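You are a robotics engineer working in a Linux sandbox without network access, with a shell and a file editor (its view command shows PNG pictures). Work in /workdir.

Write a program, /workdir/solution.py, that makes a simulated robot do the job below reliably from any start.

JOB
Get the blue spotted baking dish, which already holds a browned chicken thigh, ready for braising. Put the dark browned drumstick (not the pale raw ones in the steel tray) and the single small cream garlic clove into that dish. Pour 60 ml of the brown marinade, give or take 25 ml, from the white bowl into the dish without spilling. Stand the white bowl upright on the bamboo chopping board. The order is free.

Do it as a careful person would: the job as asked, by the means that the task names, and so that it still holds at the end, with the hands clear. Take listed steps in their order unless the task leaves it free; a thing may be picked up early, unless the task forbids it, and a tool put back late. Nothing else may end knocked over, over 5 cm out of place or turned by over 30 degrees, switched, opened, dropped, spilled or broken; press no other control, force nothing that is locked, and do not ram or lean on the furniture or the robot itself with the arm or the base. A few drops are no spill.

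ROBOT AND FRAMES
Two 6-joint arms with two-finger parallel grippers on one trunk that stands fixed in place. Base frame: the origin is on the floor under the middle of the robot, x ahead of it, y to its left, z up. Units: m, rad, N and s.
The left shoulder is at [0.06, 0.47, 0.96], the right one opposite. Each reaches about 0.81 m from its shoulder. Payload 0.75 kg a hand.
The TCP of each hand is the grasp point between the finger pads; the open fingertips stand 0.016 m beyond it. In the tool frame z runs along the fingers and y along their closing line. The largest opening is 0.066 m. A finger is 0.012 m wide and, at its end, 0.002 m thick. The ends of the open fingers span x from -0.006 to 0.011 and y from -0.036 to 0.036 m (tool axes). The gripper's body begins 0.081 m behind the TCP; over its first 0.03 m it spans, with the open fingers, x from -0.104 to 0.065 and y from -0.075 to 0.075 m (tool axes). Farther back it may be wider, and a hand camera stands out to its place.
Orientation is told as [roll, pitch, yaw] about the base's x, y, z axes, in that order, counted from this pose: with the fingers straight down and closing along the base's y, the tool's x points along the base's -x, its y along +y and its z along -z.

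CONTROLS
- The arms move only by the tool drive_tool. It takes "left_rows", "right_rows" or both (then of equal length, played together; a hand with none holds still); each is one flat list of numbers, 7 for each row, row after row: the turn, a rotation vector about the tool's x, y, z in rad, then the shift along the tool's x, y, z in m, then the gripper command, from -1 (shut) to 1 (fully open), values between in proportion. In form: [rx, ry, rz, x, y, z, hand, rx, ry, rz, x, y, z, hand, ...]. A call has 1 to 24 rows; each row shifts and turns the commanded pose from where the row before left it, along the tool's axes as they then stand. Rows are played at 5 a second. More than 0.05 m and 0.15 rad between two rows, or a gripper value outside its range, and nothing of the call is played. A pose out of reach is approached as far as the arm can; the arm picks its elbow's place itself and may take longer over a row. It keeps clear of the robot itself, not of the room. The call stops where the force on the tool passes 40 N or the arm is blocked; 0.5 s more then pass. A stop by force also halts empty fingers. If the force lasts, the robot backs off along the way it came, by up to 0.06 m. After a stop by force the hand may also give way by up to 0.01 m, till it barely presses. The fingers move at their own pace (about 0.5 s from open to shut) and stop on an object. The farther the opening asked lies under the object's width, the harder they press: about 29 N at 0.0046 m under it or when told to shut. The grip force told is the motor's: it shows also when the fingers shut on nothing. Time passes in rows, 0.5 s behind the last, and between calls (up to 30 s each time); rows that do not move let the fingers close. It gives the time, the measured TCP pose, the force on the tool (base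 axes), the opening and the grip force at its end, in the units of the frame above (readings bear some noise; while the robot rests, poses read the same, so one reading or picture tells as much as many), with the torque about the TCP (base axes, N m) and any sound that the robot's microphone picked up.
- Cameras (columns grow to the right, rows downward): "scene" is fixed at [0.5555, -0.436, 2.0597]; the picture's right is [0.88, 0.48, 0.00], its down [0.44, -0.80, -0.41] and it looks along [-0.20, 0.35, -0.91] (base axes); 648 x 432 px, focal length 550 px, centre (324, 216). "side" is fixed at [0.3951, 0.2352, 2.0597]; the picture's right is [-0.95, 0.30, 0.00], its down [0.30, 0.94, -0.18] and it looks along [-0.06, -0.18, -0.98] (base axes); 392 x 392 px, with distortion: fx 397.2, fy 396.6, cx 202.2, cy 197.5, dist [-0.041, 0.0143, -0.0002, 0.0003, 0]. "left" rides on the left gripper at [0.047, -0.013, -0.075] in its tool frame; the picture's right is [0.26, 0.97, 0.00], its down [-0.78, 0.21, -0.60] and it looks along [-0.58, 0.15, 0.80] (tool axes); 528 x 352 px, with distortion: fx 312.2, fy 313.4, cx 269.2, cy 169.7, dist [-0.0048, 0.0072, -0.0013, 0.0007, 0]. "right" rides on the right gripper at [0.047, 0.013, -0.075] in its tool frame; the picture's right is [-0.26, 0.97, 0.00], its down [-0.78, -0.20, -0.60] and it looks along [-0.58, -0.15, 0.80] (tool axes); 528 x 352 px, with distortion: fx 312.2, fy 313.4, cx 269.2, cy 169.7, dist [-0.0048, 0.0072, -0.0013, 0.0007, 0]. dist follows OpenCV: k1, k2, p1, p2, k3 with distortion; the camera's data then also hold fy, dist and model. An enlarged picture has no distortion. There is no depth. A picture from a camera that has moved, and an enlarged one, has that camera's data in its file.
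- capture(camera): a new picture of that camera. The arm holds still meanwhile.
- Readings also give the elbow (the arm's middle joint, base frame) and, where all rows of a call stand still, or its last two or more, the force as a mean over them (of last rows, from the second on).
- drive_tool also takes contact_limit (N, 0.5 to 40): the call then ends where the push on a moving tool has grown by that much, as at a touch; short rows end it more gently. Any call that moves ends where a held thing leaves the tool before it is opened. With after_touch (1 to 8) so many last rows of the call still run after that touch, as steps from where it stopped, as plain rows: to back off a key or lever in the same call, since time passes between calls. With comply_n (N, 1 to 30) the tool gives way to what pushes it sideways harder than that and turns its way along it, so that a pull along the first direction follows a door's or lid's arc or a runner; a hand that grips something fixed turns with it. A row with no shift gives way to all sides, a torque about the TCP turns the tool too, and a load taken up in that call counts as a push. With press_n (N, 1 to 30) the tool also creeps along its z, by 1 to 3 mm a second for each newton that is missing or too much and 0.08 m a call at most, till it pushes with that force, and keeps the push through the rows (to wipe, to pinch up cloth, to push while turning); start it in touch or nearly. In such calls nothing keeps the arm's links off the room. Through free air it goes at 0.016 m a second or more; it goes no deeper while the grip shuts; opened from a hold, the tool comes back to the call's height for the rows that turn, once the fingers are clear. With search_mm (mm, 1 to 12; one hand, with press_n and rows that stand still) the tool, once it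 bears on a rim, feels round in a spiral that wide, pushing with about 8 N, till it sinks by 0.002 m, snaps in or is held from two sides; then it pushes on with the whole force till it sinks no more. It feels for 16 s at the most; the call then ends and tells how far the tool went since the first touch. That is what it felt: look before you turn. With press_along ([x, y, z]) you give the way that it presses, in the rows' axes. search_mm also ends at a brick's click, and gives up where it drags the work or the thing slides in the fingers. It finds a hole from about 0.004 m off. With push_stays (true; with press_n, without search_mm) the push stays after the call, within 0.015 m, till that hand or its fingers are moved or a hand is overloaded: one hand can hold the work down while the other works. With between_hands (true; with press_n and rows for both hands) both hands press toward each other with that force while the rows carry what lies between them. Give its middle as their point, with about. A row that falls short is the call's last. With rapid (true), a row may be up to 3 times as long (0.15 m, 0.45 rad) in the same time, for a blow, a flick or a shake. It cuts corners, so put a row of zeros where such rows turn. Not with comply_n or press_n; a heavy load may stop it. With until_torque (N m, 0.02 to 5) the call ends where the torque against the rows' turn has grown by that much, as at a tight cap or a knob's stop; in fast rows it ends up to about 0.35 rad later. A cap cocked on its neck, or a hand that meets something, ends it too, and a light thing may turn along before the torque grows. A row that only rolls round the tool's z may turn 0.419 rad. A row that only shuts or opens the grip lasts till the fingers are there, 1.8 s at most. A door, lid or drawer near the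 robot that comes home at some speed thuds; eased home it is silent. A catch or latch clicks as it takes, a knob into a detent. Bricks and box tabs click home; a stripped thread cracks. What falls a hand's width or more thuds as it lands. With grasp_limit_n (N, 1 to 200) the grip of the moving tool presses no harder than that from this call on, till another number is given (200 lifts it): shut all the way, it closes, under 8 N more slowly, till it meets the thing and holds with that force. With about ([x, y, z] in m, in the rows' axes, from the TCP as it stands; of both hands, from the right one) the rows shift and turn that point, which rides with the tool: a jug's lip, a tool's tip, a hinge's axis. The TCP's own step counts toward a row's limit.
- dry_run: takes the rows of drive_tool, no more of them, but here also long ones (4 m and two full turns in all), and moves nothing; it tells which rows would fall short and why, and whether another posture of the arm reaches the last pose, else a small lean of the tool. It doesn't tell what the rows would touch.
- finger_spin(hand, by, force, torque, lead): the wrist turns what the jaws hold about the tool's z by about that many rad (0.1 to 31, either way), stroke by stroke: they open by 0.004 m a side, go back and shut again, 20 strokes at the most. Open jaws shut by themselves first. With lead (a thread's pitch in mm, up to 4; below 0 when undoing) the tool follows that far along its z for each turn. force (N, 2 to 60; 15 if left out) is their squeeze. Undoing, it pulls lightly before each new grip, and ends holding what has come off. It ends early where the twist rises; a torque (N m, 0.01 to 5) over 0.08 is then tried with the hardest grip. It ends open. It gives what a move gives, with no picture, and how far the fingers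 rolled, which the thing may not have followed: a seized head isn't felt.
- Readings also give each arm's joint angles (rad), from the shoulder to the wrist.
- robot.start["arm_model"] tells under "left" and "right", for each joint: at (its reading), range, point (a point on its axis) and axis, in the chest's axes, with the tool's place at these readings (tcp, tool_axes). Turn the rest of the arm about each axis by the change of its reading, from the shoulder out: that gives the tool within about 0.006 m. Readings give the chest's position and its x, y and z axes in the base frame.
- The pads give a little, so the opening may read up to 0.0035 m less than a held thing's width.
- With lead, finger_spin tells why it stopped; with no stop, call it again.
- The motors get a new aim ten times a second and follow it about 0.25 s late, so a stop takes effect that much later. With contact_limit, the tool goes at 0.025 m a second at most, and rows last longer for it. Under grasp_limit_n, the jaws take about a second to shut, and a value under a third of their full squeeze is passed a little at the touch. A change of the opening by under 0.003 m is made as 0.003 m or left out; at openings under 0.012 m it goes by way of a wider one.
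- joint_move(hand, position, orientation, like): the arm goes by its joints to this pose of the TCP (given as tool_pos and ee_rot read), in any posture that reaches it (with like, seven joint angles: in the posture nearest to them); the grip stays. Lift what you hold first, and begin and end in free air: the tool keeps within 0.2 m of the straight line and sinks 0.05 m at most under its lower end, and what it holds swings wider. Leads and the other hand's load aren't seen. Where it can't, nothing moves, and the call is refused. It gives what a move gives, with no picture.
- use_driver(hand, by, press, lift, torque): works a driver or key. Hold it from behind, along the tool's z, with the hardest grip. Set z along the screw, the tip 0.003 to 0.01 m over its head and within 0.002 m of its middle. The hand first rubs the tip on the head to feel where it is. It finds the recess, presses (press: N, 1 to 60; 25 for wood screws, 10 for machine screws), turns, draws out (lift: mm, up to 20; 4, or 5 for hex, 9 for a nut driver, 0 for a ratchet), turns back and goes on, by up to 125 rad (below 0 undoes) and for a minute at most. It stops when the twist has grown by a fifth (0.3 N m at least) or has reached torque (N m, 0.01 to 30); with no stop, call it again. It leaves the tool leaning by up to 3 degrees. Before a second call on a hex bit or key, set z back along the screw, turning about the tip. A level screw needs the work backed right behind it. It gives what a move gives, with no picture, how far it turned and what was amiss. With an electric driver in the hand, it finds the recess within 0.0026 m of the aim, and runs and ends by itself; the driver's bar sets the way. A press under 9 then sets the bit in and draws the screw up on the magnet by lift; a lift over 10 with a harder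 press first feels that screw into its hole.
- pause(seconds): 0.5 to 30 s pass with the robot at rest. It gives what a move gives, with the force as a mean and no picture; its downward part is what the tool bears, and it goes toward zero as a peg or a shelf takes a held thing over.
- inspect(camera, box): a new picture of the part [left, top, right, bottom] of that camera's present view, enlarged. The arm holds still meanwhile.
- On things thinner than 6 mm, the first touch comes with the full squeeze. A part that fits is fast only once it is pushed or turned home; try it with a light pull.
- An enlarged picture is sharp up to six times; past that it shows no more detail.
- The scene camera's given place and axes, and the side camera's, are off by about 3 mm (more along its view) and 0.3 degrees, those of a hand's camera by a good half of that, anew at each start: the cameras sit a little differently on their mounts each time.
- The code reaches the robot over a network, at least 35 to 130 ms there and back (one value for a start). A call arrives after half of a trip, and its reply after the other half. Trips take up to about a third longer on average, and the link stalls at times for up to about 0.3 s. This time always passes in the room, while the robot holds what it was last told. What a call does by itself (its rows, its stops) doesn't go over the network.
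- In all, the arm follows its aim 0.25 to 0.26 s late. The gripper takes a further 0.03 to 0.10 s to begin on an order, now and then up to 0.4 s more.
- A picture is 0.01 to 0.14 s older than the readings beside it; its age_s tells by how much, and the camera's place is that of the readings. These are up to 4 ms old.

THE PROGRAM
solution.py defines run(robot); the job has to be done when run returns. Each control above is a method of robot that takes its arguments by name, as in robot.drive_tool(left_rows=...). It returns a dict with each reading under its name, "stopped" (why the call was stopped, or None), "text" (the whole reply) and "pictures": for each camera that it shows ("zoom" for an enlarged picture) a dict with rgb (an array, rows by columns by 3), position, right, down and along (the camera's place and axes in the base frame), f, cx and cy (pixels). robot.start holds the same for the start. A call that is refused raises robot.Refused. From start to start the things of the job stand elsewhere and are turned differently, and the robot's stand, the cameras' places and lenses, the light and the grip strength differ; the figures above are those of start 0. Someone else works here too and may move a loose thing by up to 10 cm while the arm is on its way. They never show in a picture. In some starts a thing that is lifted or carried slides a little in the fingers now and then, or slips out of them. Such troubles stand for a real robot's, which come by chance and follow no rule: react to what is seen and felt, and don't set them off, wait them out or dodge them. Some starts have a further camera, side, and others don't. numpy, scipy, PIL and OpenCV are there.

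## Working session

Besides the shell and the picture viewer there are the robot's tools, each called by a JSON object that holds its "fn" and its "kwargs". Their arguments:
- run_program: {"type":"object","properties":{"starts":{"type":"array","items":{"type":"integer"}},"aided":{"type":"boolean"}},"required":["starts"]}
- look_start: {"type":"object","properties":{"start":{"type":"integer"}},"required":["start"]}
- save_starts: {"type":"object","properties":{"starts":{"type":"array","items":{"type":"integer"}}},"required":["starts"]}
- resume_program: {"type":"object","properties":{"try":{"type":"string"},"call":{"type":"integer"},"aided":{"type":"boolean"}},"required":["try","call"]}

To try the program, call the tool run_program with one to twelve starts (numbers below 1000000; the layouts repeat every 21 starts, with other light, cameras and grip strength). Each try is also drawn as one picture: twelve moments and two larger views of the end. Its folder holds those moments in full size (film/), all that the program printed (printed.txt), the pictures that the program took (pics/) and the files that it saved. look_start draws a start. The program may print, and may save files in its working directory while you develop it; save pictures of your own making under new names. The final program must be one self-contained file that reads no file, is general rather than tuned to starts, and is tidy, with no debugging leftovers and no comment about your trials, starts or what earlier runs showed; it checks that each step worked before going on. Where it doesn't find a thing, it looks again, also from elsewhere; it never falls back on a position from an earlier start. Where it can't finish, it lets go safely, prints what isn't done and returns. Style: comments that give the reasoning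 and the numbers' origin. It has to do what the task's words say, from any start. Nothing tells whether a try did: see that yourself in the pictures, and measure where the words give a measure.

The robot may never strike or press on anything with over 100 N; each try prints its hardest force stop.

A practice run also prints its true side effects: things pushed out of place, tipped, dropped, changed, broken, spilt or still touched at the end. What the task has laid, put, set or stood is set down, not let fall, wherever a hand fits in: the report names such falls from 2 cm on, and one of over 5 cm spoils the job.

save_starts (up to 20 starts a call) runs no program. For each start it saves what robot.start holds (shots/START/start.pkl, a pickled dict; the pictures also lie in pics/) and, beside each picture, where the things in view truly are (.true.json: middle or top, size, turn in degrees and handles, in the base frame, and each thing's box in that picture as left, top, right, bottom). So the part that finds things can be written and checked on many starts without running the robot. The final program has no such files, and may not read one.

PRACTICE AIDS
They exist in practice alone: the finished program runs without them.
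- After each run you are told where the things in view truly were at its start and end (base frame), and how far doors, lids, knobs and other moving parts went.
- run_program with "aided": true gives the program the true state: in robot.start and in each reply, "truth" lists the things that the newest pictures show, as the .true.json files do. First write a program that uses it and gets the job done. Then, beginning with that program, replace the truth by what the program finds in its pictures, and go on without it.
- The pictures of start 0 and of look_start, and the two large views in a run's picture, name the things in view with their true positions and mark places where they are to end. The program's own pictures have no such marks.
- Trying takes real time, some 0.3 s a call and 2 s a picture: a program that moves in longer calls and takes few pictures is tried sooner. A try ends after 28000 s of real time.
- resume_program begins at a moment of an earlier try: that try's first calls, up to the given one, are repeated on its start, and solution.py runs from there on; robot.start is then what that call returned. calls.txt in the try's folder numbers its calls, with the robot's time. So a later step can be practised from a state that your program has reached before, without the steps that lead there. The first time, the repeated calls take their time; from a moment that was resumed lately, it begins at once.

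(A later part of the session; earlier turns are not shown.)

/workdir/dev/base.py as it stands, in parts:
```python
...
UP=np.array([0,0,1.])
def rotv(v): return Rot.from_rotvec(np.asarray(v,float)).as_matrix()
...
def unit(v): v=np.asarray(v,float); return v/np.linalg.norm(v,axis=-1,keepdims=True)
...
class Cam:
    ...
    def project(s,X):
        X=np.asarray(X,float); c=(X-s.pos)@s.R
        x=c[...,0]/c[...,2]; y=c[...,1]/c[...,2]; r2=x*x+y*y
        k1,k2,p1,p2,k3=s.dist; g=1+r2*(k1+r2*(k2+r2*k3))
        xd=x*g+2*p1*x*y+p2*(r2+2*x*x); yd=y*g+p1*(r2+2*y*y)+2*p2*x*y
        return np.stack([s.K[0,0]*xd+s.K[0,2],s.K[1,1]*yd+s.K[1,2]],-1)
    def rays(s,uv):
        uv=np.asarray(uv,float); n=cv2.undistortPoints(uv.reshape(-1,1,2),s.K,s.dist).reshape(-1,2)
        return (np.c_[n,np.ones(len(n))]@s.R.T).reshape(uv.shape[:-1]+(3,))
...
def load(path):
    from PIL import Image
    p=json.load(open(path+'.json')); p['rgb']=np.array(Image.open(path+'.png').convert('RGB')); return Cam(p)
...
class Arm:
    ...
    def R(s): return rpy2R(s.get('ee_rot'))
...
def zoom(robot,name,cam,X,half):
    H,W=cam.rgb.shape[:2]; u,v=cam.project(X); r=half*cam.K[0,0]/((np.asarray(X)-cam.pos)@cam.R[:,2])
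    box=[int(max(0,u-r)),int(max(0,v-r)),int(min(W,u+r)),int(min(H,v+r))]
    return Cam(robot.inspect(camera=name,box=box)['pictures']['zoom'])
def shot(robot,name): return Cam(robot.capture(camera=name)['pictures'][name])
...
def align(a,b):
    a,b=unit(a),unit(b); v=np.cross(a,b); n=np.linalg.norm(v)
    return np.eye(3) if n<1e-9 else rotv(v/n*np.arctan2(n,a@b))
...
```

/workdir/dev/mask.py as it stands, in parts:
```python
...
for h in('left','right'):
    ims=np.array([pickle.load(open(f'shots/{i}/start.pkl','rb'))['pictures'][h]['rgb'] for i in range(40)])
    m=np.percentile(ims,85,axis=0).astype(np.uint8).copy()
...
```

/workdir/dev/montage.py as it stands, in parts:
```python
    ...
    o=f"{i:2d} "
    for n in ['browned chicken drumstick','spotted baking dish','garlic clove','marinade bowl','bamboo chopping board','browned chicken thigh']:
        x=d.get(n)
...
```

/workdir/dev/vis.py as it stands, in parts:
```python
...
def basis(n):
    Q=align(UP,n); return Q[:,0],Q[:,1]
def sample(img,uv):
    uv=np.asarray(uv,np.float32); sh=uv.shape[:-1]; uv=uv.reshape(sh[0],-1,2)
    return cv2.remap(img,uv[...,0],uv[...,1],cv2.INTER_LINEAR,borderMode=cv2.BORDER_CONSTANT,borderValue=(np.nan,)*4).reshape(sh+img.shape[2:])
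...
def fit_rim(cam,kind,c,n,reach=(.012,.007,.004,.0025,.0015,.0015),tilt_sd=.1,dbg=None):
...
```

View /workdir/dev/v.png

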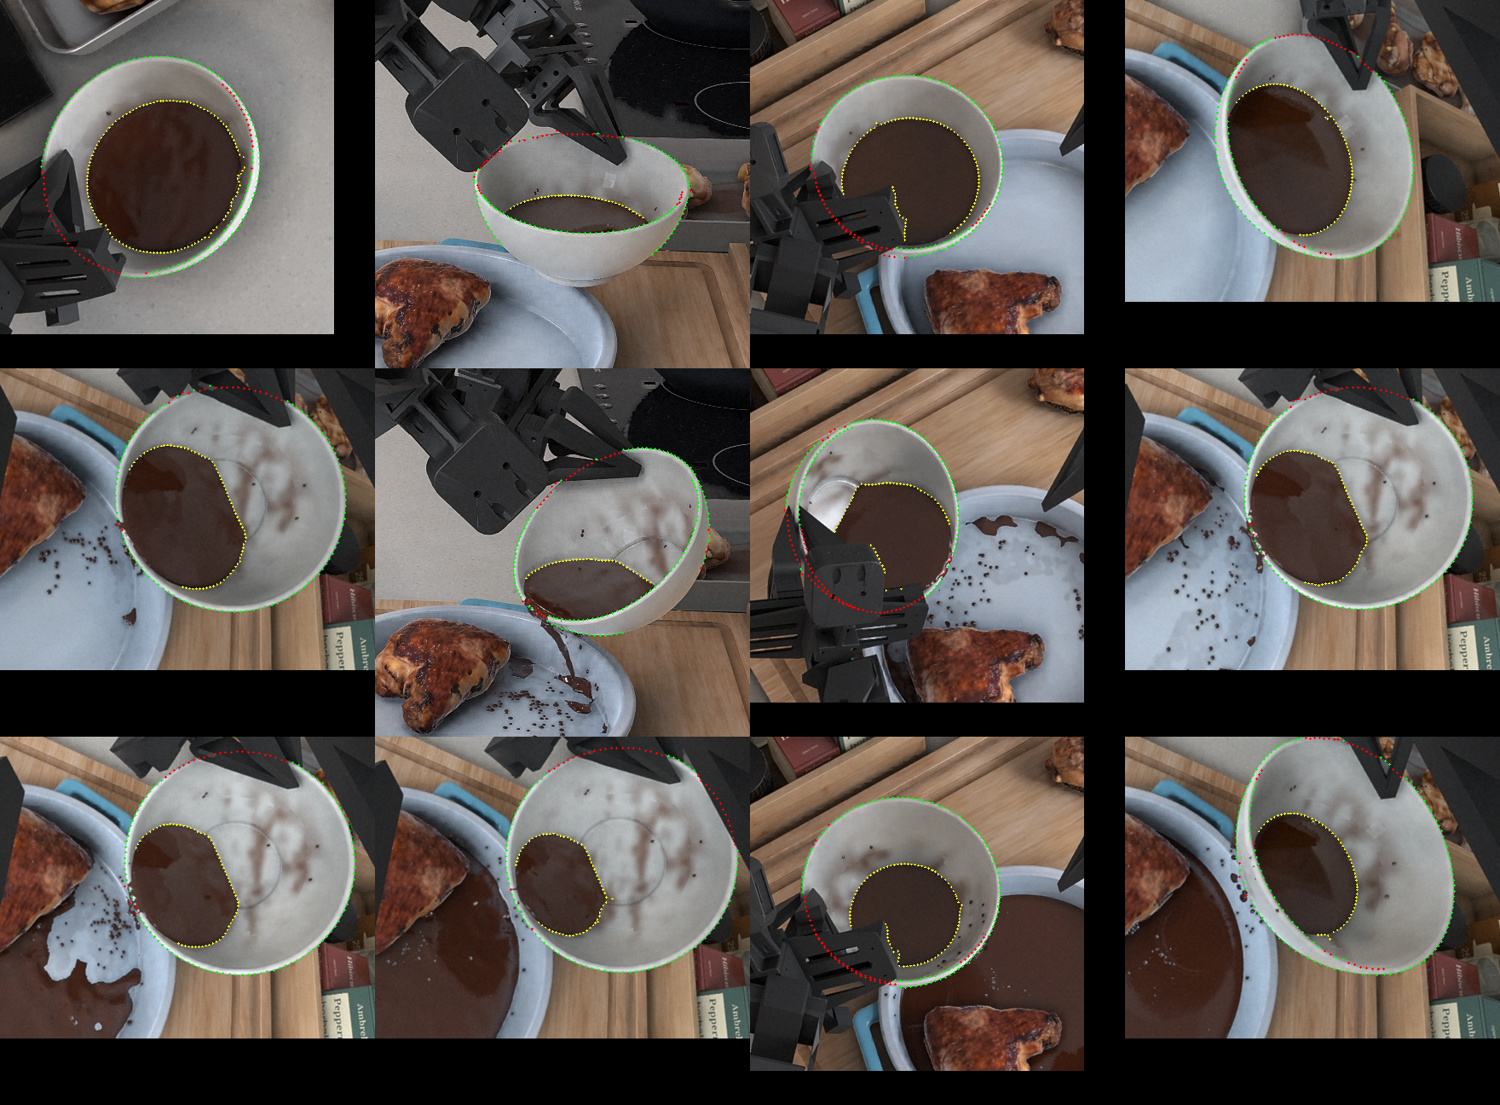

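```bash
cd /workdir; cat > dev/t2.py <<'E'
import sys; sys.path.insert(0,'dev')
from vis import *
D=pickle.load(open('dev/D.pkl','rb'))
def rho(be,p): return p[0]+p[1]*be+p[2]*be*be
def hit(cam,c,n,uv,p):
    d=unit(cam.rays(uv)); S=c+.0035*n; w=cam.pos-S; R=np.full(len(d),p[0])
    for _ in range(5):
        b=d@w; t=-b+np.sqrt(np.maximum(b*b-w@w+R*R,1e-8)); X=w+d*t[:,None]; R=rho(np.arcsin(np.clip(-(unit(X)@n),0,1)),p)
    tb=(-p[3]-w@n)/(d@n); t=np.minimum(t,tb); return w+d*t[:,None]
gx=np.arange(-.072,.0721,.0015); G=np.stack(np.meshgrid(gx,gx,gx+.0003,indexing='ij'),-1).reshape(-1,3); G=G[G[:,2]<0]
def vol(n,up,lev,p):
    r=np.linalg.norm(G,axis=1); I=G[(r<rho(np.arcsin(-G[:,2]/r),p))&(G[:,2]>-p[3])]; Q=align(UP,n)
    return np.clip((lev-I@(Q.T@up))/.0015+.5,0,1).sum()*.15**3
obs=[]
for i,row in enumerate(D):
    for j,(f,c,n,q,uv) in enumerate(row):
        if uv is None or q<.5 or i<2: continue
        cam=load(f[:-4]); 
        # drop points near the gripper or hidden by the near rim
        e1,e2=basis(n); a=np.arange(90)*2*np.pi/90; ring=cam.project(c+.069*(np.outer(np.cos(a),e1)+np.outer(np.sin(a),e2)))
        obs.append((i,j,cam,c,n,uv))
def res(x):
    p=x[:4]; up=rotv([x[4],x[5],0])@UP
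    return np.concatenate([(hit(cam,c,n,uv,p)@(up if j==2 else UP)-x[6+i])*1000 for i,j,cam,c,n,uv in obs])
x=np.r_[.07,0,0,.062,0,0,np.full(len(D),-.045)]
for fs in(3,1,.5): x=least_squares(res,x,loss='cauchy',f_scale=fs,x_scale=.001).x
print(x[:4],np.degrees(x[4:6]),[round(rho(b,x),4) for b in np.radians([0,15,30,45,60])],np.median(abs(res(x))))
p=x[:4]; up=rotv([x[4],x[5],0])@UP
last=None
for i,j,cam,c,n,uv in obs:
    X=hit(cam,c,n,uv,p); u=up if j==2 else UP; h=X@u; lev=np.median(h)
    r=least_squares(lambda y:(X@(rotv([y[0],y[1],0])@u)-y[2])*1000,[0,0,lev],loss='cauchy',f_scale=.5); u2=rotv([r.x[0],r.x[1],0])@u
    if i!=last: print(); print(i,'tilt %.1f'%np.degrees(np.arccos(n@u)),end=' '); last=i
    print(f'| lev {lev*1000:.1f} mad {np.median(abs(h-lev))*1000:.2f} V {vol(n,u,lev,p):.0f} free {vol(n,u2,r.x[2],p):.0f}',np.degrees(r.x[:2]).round(1),end=' ')
E
time python3 dev/t2.py
```

```text
[ 0.0715 -0.0045  0.0035  0.0644] [1.9979 2.4505] [np.float64(0.0715), np.float64(0.0706), np.float64(0.0702), np.float64(0.0702), np.float64(0.0707)] 0.3218065729453795

2 tilt 4.7 | lev -43.3 mad 0.05 V 135 free 132 [ 0.4 -0. ] | lev -43.5 mad 0.14 V 134 free 135 [0.1 0. ] | lev -43.6 mad 0.37 V 132 free 134 [0.3 0.4] 
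3 tilt 22.9 | lev -45.4 mad 0.15 V 116 free 123 [-0.9 -0.6] | lev -45.2 mad 0.19 V 117 free 117 [-0.  0.] | lev -45.1 mad 0.39 V 119 free 118 [0.4 0.1] 
4 tilt 33.8 | lev -45.6 mad 0.13 V 114 free 114 [-0.   0.1] | lev -45.8 mad 0.81 V 112 free 109 [-1.2 -0.6] | lev -45.2 mad 0.21 V 118 free 119 [0.2 0.2] 
5 tilt 37.5 | lev -46.0 mad 0.27 V 111 free 104 [1.2 0.1] | lev -46.3 mad 0.59 V 109 free 108 [-0.9  0. ] | lev -46.0 mad 0.23 V 112 free 113 [0.1 0.2] 
6 tilt 41.6 | lev -48.2 mad 0.09 V 94 free 97 [-0.5  0. ] | lev -49.1 mad 0.62 V 87 free 89 [-0.6  0.4] | lev -48.8 mad 0.24 V 90 free 90 [-0.2 -0.2] 
7 tilt 41.4 | lev -51.5 mad 0.12 V 69 free 69 [ 0.1 -0. ] | lev -51.4 mad 0.39 V 69 free 69 [-0.4 -0.2] | lev -51.2 mad 0.28 V 71 free 72 [-0.2 -0.1] 
8 tilt 45.6 | lev -52.3 mad 0.15 V 65 free 62 [ 0.5 -0.6] | lev -52.3 mad 0.61 V 65 free 65 [-0.8 -0.7] 
9 tilt 45.7 | lev -55.3 mad 0.19 V 46 free 44 [ 0.6 -0.1] | lev -55.2 mad 0.24 V 46 free 47 [0.1 0. ] | lev -55.3 mad 0.37 V 46 free 46 [-0.3 -0.6] 
10 tilt 49.1 | lev -56.1 mad 0.36 V 42 free 47 [-1.  -1.7] | lev -56.3 mad 0.83 V 40 free 44 [ 1.4 -0.7] | lev -56.0 mad 0.46 V 42 free 41 [-0.4 -0.8] 
11 tilt 49.0 | lev -58.1 mad 0.16 V 31 free 31 [ 0.1 -0.2] | lev -58.4 mad 0.39 V 30 free 31 [ 0.5 -0.1] | lev -58.1 mad 0.38 V 31 free 31 [-0.5 -0.4] 
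12 tilt 4.7 | lev -54.9 mad 0.01 V 44 free 16 [ 7.5 -0.9] | lev -55.7 mad 0.45 V 39 free 40 [ 0.2 -0.8] | lev -55.3 mad 0.24 V 41 free 40 [0.8 0.1] 
real	0m4.139s
user	0m7.199s
sys	0m0.086s
```

```bash
cd /workdir; cat > dev/col.py <<'E'
import sys; sys.path.insert(0,'dev')
from vis import *
S={}
for i in range(40):
    s=pickle.load(open(f'shots/{i}/start.pkl','rb')); T={t['name']:t for t in json.load(open(f'shots/{i}/pics/000_side.true.json'))['things']}
    d=np.array(T['spotted baking dish']['centre']); g=np.array(T['garlic clove']['centre']); dr=np.array(T['browned chicken drumstick']['centre']); b=np.array(T['marinade bowl']['centre'])
    for cn in('side','scene','left','right'):
        c=Cam(s['pictures'][cn]); I=c.rgb.astype(np.float32)+4
        def patch(X,r,n=7):
            o=np.linspace(-r,r,n); P=np.array(X)+np.stack(np.meshgrid(o,o,[0.]),-1).reshape(-1,3); v=sample(I,c.project(P)[None])[0]
            v=v[np.isfinite(v).all(1)]; return np.log(v)
        def add(k,v,sel=None):
            if len(v)<20 or ((np.array(d)-c.pos)@c.R[:,2])<0: return
            f=np.c_[v[:,1],v[:,0]-v[:,1],v[:,1]-v[:,2]]
            if sel is not None: f=f[np.argsort(-sel(f))[:max(3,len(f)//12)]]
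            m=np.median(f,0)
            if k in('wood','dish','counter','garlic') and m[0]<4.3: return
            S.setdefault((k,cn in('side','scene')),[]).append(m)
        add('wood',patch([d[0]+.17,d[1]-.02,.918],.02)); add('dish',patch([d[0]+.02,d[1]-.05,.925],.015)); add('counter',patch([d[0]-.02,d[1]-.32,.9],.015))
        if cn in('side','scene'):
            add('garlic',patch(g,.015,15),lambda f:f[:,2]-f[:,1]); add('meat',patch(dr+[.015,.01,.015],.012))
        if cn=='side': add('liq',patch(b,.02))
for k,v in S.items():
    v=np.array(v); print(k,len(v),'logG',np.percentile(v[:,0],[3,50,97]).round(2),'R-G',np.percentile(v[:,1],[3,50,97]).round(2),'G-B',np.percentile(v[:,2],[3,50,97]).round(2))
E
python3 dev/col.py
cat > dev/t3.py <<'E'
import sys; sys.path.insert(0,'dev')
from vis import *
import copy
for run,dc in (('runs/007_start5',[.4,0,.959]),('runs/007_start18',[.4,-.05,.959])):
    log=pickle.load(open(run+'/log.pkl','rb')); o=[]
    for side,q,x,f in pickle.load(open(run+'/err.pkl','rb')):
        p=[l[1] for l in log if np.allclose(l[3],q)][0]; c0=load(f[:-4]); d=copy.copy(c0); Q=rotv(x[:3]); d.R=Q@c0.R; d.pos=p+x[3:]+Q@(c0.pos-p)
        c,n,ql=fit_rim(d,'dish',dc,UP,reach=(.02,.012,.007,.004,.0025,.002)); v=unit(c-d.pos)
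        o.append(np.r_[(c-dc)*1000,np.degrees(n[:2]),ql,np.degrees(np.arcsin(-v[2]))])
    o=np.array(o); print(o[np.argsort(o[:,-1])][::2].round(1)); print(np.median(o,0).round(2),o.std(0).round(2))
E
python3 dev/t3.py
```

```text
('wood', True) 79 logG [4.77 4.91 5.16] R-G [0.12 0.21 0.25] G-B [0.09 0.22 0.26]
('dish', True) 80 logG [4.85 5.23 5.44] R-G [-0.22 -0.07 -0.  ] G-B [-0.11 -0.08 -0.01]
('counter', True) 71 logG [5.14 5.27 5.41] R-G [-0.04  0.01  0.05] G-B [-0.03  0.01  0.06]
('garlic', True) 80 logG [4.64 5.05 5.48] R-G [-0.05  0.09  0.16] G-B [0.03 0.25 0.35]
('meat', True) 80 logG [4.35 4.52 4.83] R-G [0.17 0.45 0.51] G-B [0.04 0.21 0.27]
('liq', True) 40 logG [3.68 3.88 4.04] R-G [0.25 0.35 0.46] G-B [0.11 0.19 0.29]
('wood', False) 40 logG [4.7  4.95 5.25] R-G [-0.05  0.21  0.26] G-B [-0.07  0.21  0.27]
('dish', False) 24 logG [4.96 5.16 5.34] R-G [-0.11 -0.07 -0.02] G-B [-0.11 -0.07 -0.04]
('counter', False) 11 logG [4.62 5.25 5.33] R-G [-0.01  0.01  0.05] G-B [-0.    0.02  0.03]
[[-2.6 -1.8  3.2 -0.1  0.4  1.  39.8]
 [-3.8  2.3  2.2 -0.5 -0.1  0.6 46. ]
 [-3.2 -1.9  5.2  0.6  0.   0.7 53.1]
 [-1.7  0.7  0.8  0.3  0.1  0.6 56.3]
 [-1.7  0.4  0.7  0.3 -0.   0.8 59.6]
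 [-1.3 -0.   2.9  0.9  0.1  0.6 60.7]
 [-2.  -0.4  0.6  0.1 -0.2  0.8 63.5]
 [-1.8 -0.7  3.7  0.5 -0.1  0.6 64.4]
 [-3.2 -4.4 -1.7 -0.7 -1.1  0.6 66.8]
 [-3.3 -1.8 -2.  -0.9 -0.3  0.5 68.7]
 [-1.5 -1.  -1.2 -0.3 -0.8  0.8 71.5]
 [-1.4  0.7  0.3  0.6  0.7  0.8 73.6]
 [-1.8  0.3  0.9  0.4  0.   0.8 78.8]
 [-2.1 -2.4 -0.6 -0.4 -1.3  0.5 84.5]]
[-1.76 -0.46  0.75  0.21 -0.09  0.69 64.02] [ 0.86  1.28  2.07  0.63  0.52  0.14 11.52]
[[ 2.  -1.1  0.6 -0.   0.3  0.8 49.5]
 [ 3.2 -3.  -2.5 -0.5 -0.3  0.8 54.7]
 [ 2.6 -0.7  0.6  0.1  0.3  0.7 55.5]
 [ 3.  -0.8  2.9  0.6  0.   0.9 59.4]
 [ 2.  -1.4  2.3  0.1 -0.1  0.7 61.5]
 [ 2.4 -3.  -2.7 -0.8 -0.5  0.8 61.9]
 [ 1.4 -2.7 -1.4 -0.7 -0.6  0.6 64.2]
 [ 3.4 -2.1 -6.6 -1.3  0.7  0.6 66.6]
 [ 3.4 -2.6  1.2  0.7 -0.6  0.7 68.8]
 [ 0.6 -2.6 -0.9 -0.8 -0.2  0.6 72.1]
 [ 1.8 -3.4  0.8 -0.4 -0.6  0.8 77.2]]
[ 2.01 -2.3   0.62 -0.03 -0.07  0.76 62.77] [0.97 1.54 3.69 0.78 0.66 0.12 8.89]
```

```bash
cd /workdir; ls; ls dev runs; cat dev/base.py
```

```text
dev
pics
runs
shots
solution.py
start0
dev:
D.pkl
__pycache__
base.py
calib.py
col.py
feas.py
fitd.py
m0.png
m1.png
m2.png
m3.png
mask.py
mont.py
montage.py
montage2.py
t1.py
t2.py
t3.py
v.png
v2.png
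vis.py

runs:
003_start5
004_start5
005_start3
005_start5
006_start10
007_start18
007_start5
008_start4
import numpy as np, cv2, pickle, os, json
from scipy.spatial.transform import Rotation as Rot
np.set_printoptions(precision=4,suppress=True,linewidth=160)
DOWN=np.diag([-1.,1.,-1.])
UP=np.array([0,0,1.])
def rotv(v): return Rot.from_rotvec(np.asarray(v,float)).as_matrix()
def vrot(R): return Rot.from_matrix(R).as_rotvec()
def unit(v): v=np.asarray(v,float); return v/np.linalg.norm(v,axis=-1,keepdims=True)
def rpy2R(r): return Rot.from_euler('xyz',r).as_matrix()@DOWN
def R2rpy(R): return Rot.from_matrix(R@DOWN.T).as_euler('xyz')
def Rz(a): return rotv([0,0,a])
class Cam:
    def __init__(s,p):
        s.rgb=p.get('rgb'); s.pos=np.array(p['position'],float)
        R=np.array([p['right'],p['down'],p['along']],float).T
        u,_,v=np.linalg.svd(R); s.R=u@v
        s.K=np.array([[p['f'],0,p['cx']],[0,p.get('fy',p['f']),p['cy']],[0,0,1.]])
        s.dist=np.array(p.get('dist',np.zeros(5)),float)
    def project(s,X):
        X=np.asarray(X,float); c=(X-s.pos)@s.R
        x=c[...,0]/c[...,2]; y=c[...,1]/c[...,2]; r2=x*x+y*y
        k1,k2,p1,p2,k3=s.dist; g=1+r2*(k1+r2*(k2+r2*k3))
        xd=x*g+2*p1*x*y+p2*(r2+2*x*x); yd=y*g+p1*(r2+2*y*y)+2*p2*x*y
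        return np.stack([s.K[0,0]*xd+s.K[0,2],s.K[1,1]*yd+s.K[1,2]],-1)
    def rays(s,uv):
        uv=np.asarray(uv,float); n=cv2.undistortPoints(uv.reshape(-1,1,2),s.K,s.dist).reshape(-1,2)
        return (np.c_[n,np.ones(len(n))]@s.R.T).reshape(uv.shape[:-1]+(3,))
    def on_plane(s,uv,z):
        d=s.rays(uv); return s.pos+d*((z-s.pos[2])/d[...,2])[...,None]
def load(path):
    from PIL import Image
    p=json.load(open(path+'.json')); p['rgb']=np.array(Image.open(path+'.png').convert('RGB')); return Cam(p)
class Kin:
    def __init__(s,m,chest):
        idx=[i for i,a in enumerate(m['axis']) if np.linalg.norm(a)>.5]; s.idx=idx
        s.at=np.array(m['at'])[idx]; s.rng=np.array(m['range'])[idx]
        s.pt=np.array(m['point'])[idx]+chest; s.ax=unit(np.array(m['axis'])[idx])
        s.p0=np.array(m['tcp'])+chest; u,_,v=np.linalg.svd(np.array(m['tool_axes']).T); s.R0=u@v
    def fk(s,q,jac=False):
        R=np.eye(3); t=np.zeros(3); A=[];P=[]
        for a,p,d in zip(s.ax,s.pt,q-s.at):
            A.append(R@a); P.append(R@p+t)
            Q=cv2.Rodrigues(a*d)[0]; t=t+R@(p-Q@p); R=R@Q
        p=R@s.p0+t; R=R@s.R0
        if not jac: return p,R
        A=np.array(A);P=np.array(P)
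        return p,R,np.vstack([np.cross(A,p-P).T,A.T]),P
    def ik(s,p,R,q):
        q=np.array(q,float)
        for _ in range(60):
            pp,RR,J,_=s.fk(q,True); e=np.r_[p-pp,.3*cv2.Rodrigues(R@RR.T)[0].ravel()]
            if np.linalg.norm(e)<3e-4: return q
            J[3:]*=.3
            d=J.T@np.linalg.solve(J@J.T+1e-4*np.eye(6),e); q=q+d*min(1,.4/np.abs(d).max())
        return None
    def margin(s,q): return np.minimum(q-s.rng[:,0],s.rng[:,1]-q)
class Arm:
    def __init__(s,robot,side,shared):
        s.robot=robot; s.side=side; s.sh=shared; s.grip=1.
        s.kin=Kin(robot.start['arm_model'][side],np.array(robot.start['chest position']))
    def get(s,k): return s.sh['r'][s.side+'_'+k]
    @property
    def p(s): return np.array(s.get('tool_pos'))
    @property
    def R(s): return rpy2R(s.get('ee_rot'))
    @property
    def q(s): return np.array(s.get('joint angles'))[s.kin.idx]
    def rows(s,rows,**k):
        r=s.robot.drive_tool(**{s.side+'_rows':[float(x) for x in np.ravel(rows)]},**k); s.sh['r']=r
        if r['stopped']: print('STOP',r['stopped'])
        return r
    def jump(s,p,R):
        q=s.kin.ik(p,R,s.q); k={}
        if q is not None: k['like']=[float(x) for x in np.insert(q,2,0)]
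        r=s.robot.joint_move(hand=s.side,position=[float(x) for x in p],orientation=[float(x) for x in R2rpy(R)],**k); s.sh['r']=r
        if r['stopped']: print('STOP',r['stopped'])
        return r
    def line(s,p,R,v=.04,w=.12,about=None,smooth=False,**k):
        p0,R0=s.p,s.R; a=np.zeros(3) if about is None else np.asarray(about)
        rv=vrot(R0.T@R); a0=p0+R0@a; a1=p+R@a
        n=max(1,int(np.ceil(max((np.linalg.norm(a1-a0)+np.linalg.norm(rv)*np.linalg.norm(a))/v,np.linalg.norm(rv)/w)*(1.5 if smooth else 1))))
        t=np.arange(n+1)/n
        if smooth: t=t*t*(3-2*t)
        Rs=[R0@rotv(rv*x) for x in t]; ps=[a0+(a1-a0)*x-Q@a for x,Q in zip(t,Rs)]
        rows=[np.r_[vrot(Rs[i].T@Rs[i+1]),Rs[i].T@(ps[i+1]-ps[i]),s.grip] for i in range(n)]
        for i in range(0,n,24):
            r=s.rows(rows[i:i+24],**k)
            if r['stopped']: break
        return r
    def hand(s,g,n=1,**k):
        s.grip=g; return s.rows([[0,0,0,0,0,0,g]]*n,**k)
    def show(s,t=''):
        print(t,s.side,'p',s.p,'rpy',np.array(s.get('ee_rot')),'w',s.get('width'),s.get('finger_force'),'F',s.get('contact_force'),'T',s.get('torque'),'q',s.q)
def zoom(robot,name,cam,X,half):
    H,W=cam.rgb.shape[:2]; u,v=cam.project(X); r=half*cam.K[0,0]/((np.asarray(X)-cam.pos)@cam.R[:,2])
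    box=[int(max(0,u-r)),int(max(0,v-r)),int(min(W,u+r)),int(min(H,v+r))]
    return Cam(robot.inspect(camera=name,box=box)['pictures']['zoom'])
def shot(robot,name): return Cam(robot.capture(camera=name)['pictures'][name])
def pose(az,lean,spin=0.):
    """fingers down, leaning by lean toward azimuth az, spun about own axis"""
    return Rz(az)@rotv([0,-lean,0])@Rz(spin)@DOWN
def grip_in_bowl(alpha,phi,depth,sgn=1):
    """tool pose in the bowl frame (origin rim centre, x = tool's forward tangent, grip at sgn*y)"""
    er=np.array([0,sgn,0.]); w=-np.cos(alpha)*UP-np.sin(alpha)*er; n=np.cos(alpha)*er-np.sin(alpha)*UP
    z=np.cos(phi)*w+np.sin(phi)*np.array([1.,0,0]); y=sgn*n
    return er*.0725+w*depth, np.c_[np.cross(y,z),y,z]
def settle(A,p,R,n=3,tol=.002,**k):
    for _ in range(n):
        if np.linalg.norm(p-A.p)<tol and np.linalg.norm(vrot(R@A.R.T))<tol*6: break
        A.line(p,R,**k)
def quiet():
    import sys; sys.stdout=open('log.txt','w',buffering=1)
def Ry(a): return rotv([0,a,0])
class Chain:
    def __init__(s,m,chest):
        pt=np.array(m['point'])+chest; s.S=pt[1]; s.L1=np.linalg.norm(pt[3]-pt[1]); s.L2=np.linalg.norm(pt[5]-pt[3])
        tcp=np.array(m['tcp'])+chest; s.L3=np.linalg.norm(tcp-pt[5]); R=np.array(m['tool_axes']).T
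        s.idx=[0,1,3,4,5,6]; c=s.ik(tcp,R); az=Rz(c[0]); F=az@Ry(c[1]+c[2])
        ax=np.array([UP,az[:,1],az[:,1],F[:,2],(F@Rz(c[3]))[:,1],R[:,2]])
        s.sign=np.sign((ax*np.array(m['axis'])[s.idx]).sum(1)); s.zero=np.array(m['at'])[s.idx]-s.sign*c
        s.lim=np.sort((np.array(m['range'])[s.idx]-s.zero[:,None])*s.sign[:,None],1)
    def ik(s,p,R):
        w=p-R[:,2]*s.L3-s.S; d2=w@w; cb=(d2-s.L1**2-s.L2**2)/(2*s.L1*s.L2)
        if abs(cb)>=1: return None
        b=np.arccos(cb); az=np.arctan2(w[1],w[0]); t=np.arctan2(np.hypot(w[0],w[1]),w[2])-np.arctan2(s.L2*np.sin(b),s.L1+s.L2*cb)
        M=(Rz(az)@Ry(t+b)).T@R
        return np.array([az,t,b,np.arctan2(M[1,2],M[0,2]),np.arccos(np.clip(M[2,2],-1,1)),np.arctan2(M[2,1],-M[2,0])])
    def fk(s,c):
        A=Rz(c[0]); U=A@Ry(c[1]); F=U@Ry(c[2]); R=F@Rz(c[3])@Ry(c[4])@Rz(c[5])
        return s.S+U[:,2]*s.L1+F[:,2]*s.L2+R[:,2]*s.L3,R
    def readings(s,c): return np.insert(s.sign*c+s.zero,2,0)
    def angles(s,q): return (np.array(q)[s.idx]-s.zero)*s.sign
    def margin(s,c):
        if c is None: return -1
        return min(np.minimum(c-s.lim[:,0],s.lim[:,1]-c).min()-.05,c[2]-.7,c[4]-.3)
def align(a,b):
    a,b=unit(a),unit(b); v=np.cross(a,b); n=np.linalg.norm(v)
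    return np.eye(3) if n<1e-9 else rotv(v/n*np.arctan2(n,a@b))
def mount(robot,side):
    s=robot.start; c=Cam(s['pictures'][side]); R=rpy2R(s[side+'_ee_rot']); p=np.array(s[side+'_tool_pos'])
    c.pos=R.T@(c.pos-p); c.R=R.T@c.R; return c
def view_pose(m,C,X,roll,px):
    ray=m.rays(np.array(px,float)); d=unit(np.array(X)-C); R=rotv(d*roll)@align(DOWN@ray,d)@DOWN
    return C-R@m.pos,R
def jumpc(A,ch,p,R):
    c=ch.ik(p,R); r=A.robot.joint_move(hand=A.side,position=[float(x) for x in p],orientation=[float(x) for x in R2rpy(R)],like=[float(x) for x in ch.readings(c)]); A.sh['r']=r
    if r['stopped']: print('STOP',r['stopped'])
def grip2(alpha,phi,ahead):
    n=np.array([0,np.cos(alpha),-np.sin(alpha)]); w=np.array([0,-np.sin(alpha),-np.cos(alpha)])
    z=np.cos(phi)*w+np.sin(phi)*np.array([1.,0,0])
    return UP*.0035+n*.0725+z*ahead, np.c_[np.cross(n,z),n,z]
def plan_view(ch,m,X,dirs,dist,px,c0,zmin=1.08):
    best=None
    for k,d in enumerate(dirs):
        for roll in np.arange(0,6.28,.2):
            p,Q=view_pose(m,X+dist*unit(d),X,roll,px); c=ch.ik(p,Q)
            if ch.margin(c)<0 or p[2]<zmin or abs(c[3])>1.9: continue
            if min((p+Q@[x,y,z])[2] for x in(-.104,.065) for y in(-.075,.075) for z in (-.08,-.15))<zmin: continue
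            cost=k*.3+.1*np.abs(c-c0).sum()-min(c[2],1.3)
            if best is None or cost<best[0]: best=(cost,p,Q,c)
    return best
def sph(az,el): az,el=np.radians([az,el]); return np.array([np.cos(az)*np.cos(el),np.sin(az)*np.cos(el),np.sin(el)])
```

```bash
cd /workdir; cat dev/vis.py; echo ------; cat dev/t2.py; echo ------; cat solution.py
```

```text
from base import *
from scipy.optimize import least_squares
from scipy import ndimage as ndi
def basis(n):
    Q=align(UP,n); return Q[:,0],Q[:,1]
def sample(img,uv):
    uv=np.asarray(uv,np.float32); sh=uv.shape[:-1]; uv=uv.reshape(sh[0],-1,2)
    return cv2.remap(img,uv[...,0],uv[...,1],cv2.INTER_LINEAR,borderMode=cv2.BORDER_CONSTANT,borderValue=(np.nan,)*4).reshape(sh+img.shape[2:])
def outline(kind,eye,c,n,N=120):
    a=np.arange(N)*2*np.pi/N; e1,e2=basis(n); er=np.outer(np.cos(a),e1)+np.outer(np.sin(a),e2); et=np.cross(n,er)
    R,r=(.0727,.0017) if kind=='bowl' else (.1175,.004)
    P=c+R*er-r*n; v=unit(P-eye); out=unit(np.cross(et,v))*np.sign(-(v@n))[:,None]*-1
    if kind=='dish': return P+r*out,out
    near=(v*(er-.08*n)).sum(1)<0
    out[near]*=-1; P=P+r*out
    S=c+.0035*n; Rs=.0745; w=S-eye; D=np.linalg.norm(w); w/=D; f1,f2=basis(w)
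    m=(np.outer(np.cos(a),f1)+np.outer(np.sin(a),f2))*np.sqrt(1-(Rs/D)**2)-w*Rs/D
    B=S+Rs*m; h=(c-B)@n; k=(h>.003)&(h<.04)
    return np.vstack([P,B[k]]),np.vstack([out,m[k]])
def whiteness(cam):
    return cv2.GaussianBlur(np.log(cam.rgb.min(-1).astype(np.float32)+25),(0,0),.8)
def fit_rim(cam,kind,c,n,reach=(.012,.007,.004,.0025,.0015,.0015),tilt_sd=.1,dbg=None):
    W=whiteness(cam); c=np.array(c,float); n=np.array(n,float); n0=n.copy()
    for rr in reach:
        P,out=outline(kind,cam.pos,c,n); uv=cam.project(P); nv=cam.project(P+out*1e-3)-uv; k=np.median(np.linalg.norm(nv,axis=1))*1e3; nv=unit(nv)
        w=max(3,rr*k); t=np.arange(-w-1,w+1.01,.5)
        prof=sample(W,uv[:,None]+t[None,:,None]*nv[:,None]); g=prof[:,:-4]-prof[:,4:]; t=t[2:-2]
        dark=np.minimum(prof[:,:-4],prof[:,4:])
        g=np.nan_to_num(g); g[prof[:,:-4]<np.nanpercentile(prof,90)-.9]=0
        sc=np.sqrt(np.maximum(g,0))*np.exp(-.5*(t/w)**2); j=np.clip(sc.argmax(1),1,len(t)-2); i=np.arange(len(P))
        a,b,d=g[i,j-1],g[i,j],g[i,j+1]; off=t[j]+.5*np.clip((a-d)/(2*(a-2*b+d)-1e-9),-1,1)
        wt=np.clip(b/.08,0,1); tgt=uv+off[:,None]*nv; e1,e2=basis(n); s=max(.5,w/6)
        def res(x):
            Q=rotv(x[3]*e1+x[4]*e2); return ((cam.project(c+x[:3]+(P-c)@Q.T)-tgt)*nv).sum(1),Q
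        x=np.zeros(5); r0=-off; J=np.array([(res(np.eye(5)[m]*1e-5)[0]-r0)/1e-5 for m in range(5)]).T
        dn=np.cross(n0,n); pr=np.r_[0,0,0,dn@e1,dn@e2]; Pw=np.diag([1/.03**2]*3+[1/tilt_sd**2]*2)
        for it in range(12):
            r=r0+J@x; u=wt/(1+(r/(s*max(1,3-it*.4)))**2)**2/s**2/4
            x=-np.linalg.solve(J.T@(J*u[:,None])+Pw,J.T@(u*r0)+Pw@pr)
        r,Q=res(x); c=c+x[:3]; n=Q@n
    good=(np.abs(r)<max(1,.0006*k))&(b>.03)
    if dbg is not None:
        for p,ok in zip(tgt,good): cv2.circle(dbg,(int(p[0]*16),int(p[1]*16)),16,(0,255,0) if ok else (255,0,0),-1,shift=4) if np.isfinite(p).all() else 0
    return c,n,good.mean()
def liquid_edge(cam,c,n,dbg=None):
    e1,e2=basis(n); a=np.arange(90)*2*np.pi/90
    ring=cam.project(c+.069*(np.outer(np.cos(a),e1)+np.outer(np.sin(a),e2)))
    inside=cv2.fillPoly(np.zeros(cam.rgb.shape[:2],np.uint8),[ring.round().astype(np.int32)],1)>0
    I=cv2.GaussianBlur(cam.rgb.astype(np.float32),(0,0),.8); white=np.percentile(I[inside],85,axis=0); I=I/white
    m=inside&(I[...,1]<.5)&(I[...,0]>1.1*I[...,1])
    m=ndi.binary_fill_holes(ndi.binary_opening(m,iterations=2)); lab,k=ndi.label(m)
    m=lab==1+np.argmax(np.bincount(lab.ravel())[1:])
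    ct=max(cv2.findContours(m.astype(np.uint8),cv2.RETR_EXTERNAL,cv2.CHAIN_APPROX_NONE)[0],key=len)[:,0].astype(float)
    ct=ndi.gaussian_filter1d(ct,3,axis=0,mode='wrap'); tg=unit(np.roll(ct,-2,0)-np.roll(ct,2,0)); nv=np.c_[-tg[:,1],tg[:,0]]
    if ((ct-ct.mean(0))*nv).sum()<0: nv=-nv
    ct,nv=ct[::4],nv[::4]; t=np.arange(-5,6.01,.5); prof=sample(I[...,1].copy(),ct[:,None]+t[None,:,None]*nv[:,None])
    g=np.nan_to_num(prof[:,4:]-prof[:,:-4]); t=t[2:-2]; j=g.argmax(1); gg=np.maximum(g-.5*g.max(1,keepdims=True),0); off=(gg*t).sum(1)/(gg.sum(1)+1e-9)
    uv=ct+off[:,None]*nv; d=np.array([cv2.pointPolygonTest(ring.astype(np.float32),tuple(map(float,p)),True) for p in uv])
    k=(g.max(1)>.08)&(d>3); uv=uv[k]
    if dbg is not None:
        for p in uv: cv2.circle(dbg,(int(p[0]*16),int(p[1]*16)),12,(255,255,0),-1,shift=4)
    return uv
------
import sys; sys.path.insert(0,'dev')
from vis import *
D=pickle.load(open('dev/D.pkl','rb'))
def rho(be,p): return p[0]+p[1]*be+p[2]*be*be
def hit(cam,c,n,uv,p):
    d=unit(cam.rays(uv)); S=c+.0035*n; w=cam.pos-S; R=np.full(len(d),p[0])
    for _ in range(5):
        b=d@w; t=-b+np.sqrt(np.maximum(b*b-w@w+R*R,1e-8)); X=w+d*t[:,None]; R=rho(np.arcsin(np.clip(-(unit(X)@n),0,1)),p)
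    tb=(-p[3]-w@n)/(d@n); t=np.minimum(t,tb); return w+d*t[:,None]
gx=np.arange(-.072,.0721,.0015); G=np.stack(np.meshgrid(gx,gx,gx+.0003,indexing='ij'),-1).reshape(-1,3); G=G[G[:,2]<0]
def vol(n,up,lev,p):
    r=np.linalg.norm(G,axis=1); I=G[(r<rho(np.arcsin(-G[:,2]/r),p))&(G[:,2]>-p[3])]; Q=align(UP,n)
    return np.clip((lev-I@(Q.T@up))/.0015+.5,0,1).sum()*.15**3
obs=[]
for i,row in enumerate(D):
    for j,(f,c,n,q,uv) in enumerate(row):
        if uv is None or q<.5 or i<2: continue
        cam=load(f[:-4]); 
        # drop points near the gripper or hidden by the near rim
        e1,e2=basis(n); a=np.arange(90)*2*np.pi/90; ring=cam.project(c+.069*(np.outer(np.cos(a),e1)+np.outer(np.sin(a),e2)))
        obs.append((i,j,cam,c,n,uv))
def res(x):
    p=x[:4]; up=rotv([x[4],x[5],0])@UP
    return np.concatenate([(hit(cam,c,n,uv,p)@(up if j==2 else UP)-x[6+i])*1000 for i,j,cam,c,n,uv in obs])
x=np.r_[.07,0,0,.062,0,0,np.full(len(D),-.045)]
for fs in(3,1,.5): x=least_squares(res,x,loss='cauchy',f_scale=fs,x_scale=.001).x
print(x[:4],np.degrees(x[4:6]),[round(rho(b,x),4) for b in np.radians([0,15,30,45,60])],np.median(abs(res(x))))
p=x[:4]; up=rotv([x[4],x[5],0])@UP
last=None
for i,j,cam,c,n,uv in obs:
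    X=hit(cam,c,n,uv,p); u=up if j==2 else UP; h=X@u; lev=np.median(h)
    r=least_squares(lambda y:(X@(rotv([y[0],y[1],0])@u)-y[2])*1000,[0,0,lev],loss='cauchy',f_scale=.5); u2=rotv([r.x[0],r.x[1],0])@u
    if i!=last: print(); print(i,'tilt %.1f'%np.degrees(np.arccos(n@u)),end=' '); last=i
    print(f'| lev {lev*1000:.1f} mad {np.median(abs(h-lev))*1000:.2f} V {vol(n,u,lev,p):.0f} free {vol(n,u2,r.x[2],p):.0f}',np.degrees(r.x[:2]).round(1),end=' ')
------
import sys; sys.path.insert(0,'/workdir/dev')
from base import *
def run(robot):
    quiet()
    sh={'r':robot.start}; L=Arm(robot,'left',sh); R=Arm(robot,'right',sh)
    cl,cr=[Chain(robot.start['arm_model'][s],np.array(robot.start['chest position'])) for s in('left','right')]
    ml,mr=mount(robot,'left'),mount(robot,'right')
    T={t['name']:t for t in robot.start['truth']}
    dish=np.array(T['spotted baking dish']['centre']); bowl=np.array(T['marinade bowl']['centre']); bowl[2]=.968
    cams={c:Cam(robot.start['pictures'][c]) for c in('scene','side')}
    def look(X,h=.1,right=True):
        for c in cams: zoom(robot,c,cams[c],X,h+.03)
        if right:
            c=Cam(robot.start['pictures']['right']); c.pos=R.p+R.R@mr.pos; c.R=R.R@mr.R; zoom(robot,'right',c,X,h)
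    look(bowl-[0,0,.03],.06,False)
    g,G=grip2(np.radians(13),np.radians(55),.005)
    for d in (sph(180,85),sph(150,55)):
        _,p,Q,c=plan_view(cl,ml,bowl,[d],.28,(245,215),cl.ik(L.p,L.R),1.06); jumpc(L,cl,p,Q); c=shot(robot,'left'); zoom(robot,'left',c,bowl,.11)
    az=np.arctan2(bowl[1]-.47,bowl[0]-.06)-.1; B=Rz(az)
    P,Q=bowl+B@g,B@G
    up=B@np.array([-.5,.22,.97])
    jumpc(L,cl,P+up*.08,Q); L.hand(.5); L.line(P+up*.035,Q); settle(L,P+up*.035,Q)
    L.line(P,Q,v=.01); settle(L,P,Q); L.show('at')
    L.hand(-1,4); L.show('shut'); look(bowl,.08,False)
    L.line(P+UP*.12,Q,v=.012,smooth=True); L.show('lift'); settle(L,P+UP*.12,Q); L.show('lift'); look(bowl+UP*.1,.09,False)
    lipb=Rz(np.radians(-130))@[.075,0,0]
    lip=np.array([dish[0]+.02,dish[1]+.01,1.025]); az=np.arctan2(lip[1]-.47,lip[0]-.06)+np.radians(30)
    def at(th,dz):
        B=Rz(az)@rotv(np.cross(UP,unit(lipb))*np.radians(th)); c=lip+UP*dz-B@lipb
        return c+B@g,B@G,c
    X=at(35,0)[2]-UP*.02; a=np.degrees(az)-130
    _,p,Q,c=plan_view(cr,mr,X,[sph(a+k,e) for e in(50,42) for k in(15,30,45,60)],.30,(293,215),cr.ik(R.p,R.R),1.1); print('view',p,c,unit(p+Q@mr.pos-X),a); jumpc(R,cr,p,Q)
    p,Q,c=at(0,.05); L.line(p,Q,v=.025,w=.06,smooth=True); L.show('over'); settle(L,p,Q); L.show('over'); look(c-UP*.03)
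    for th in (20,30,34,38,42,46):
        p,Q,c=at(th,.05*max(0,1-th/35)); L.line(p,Q,v=.01,w=.03,smooth=True); L.show(f'tilt {th} {p-L.p} {vrot(Q@L.R.T)}'); look(c-UP*.03)
        if th>=38: robot.pause(seconds=3); look(c-UP*.03)
    p,Q,c=at(0,.05); L.line(p,Q,v=.02,w=.1,smooth=True); L.show('back'); look(c-UP*.03); look(dish,.1,False)
```

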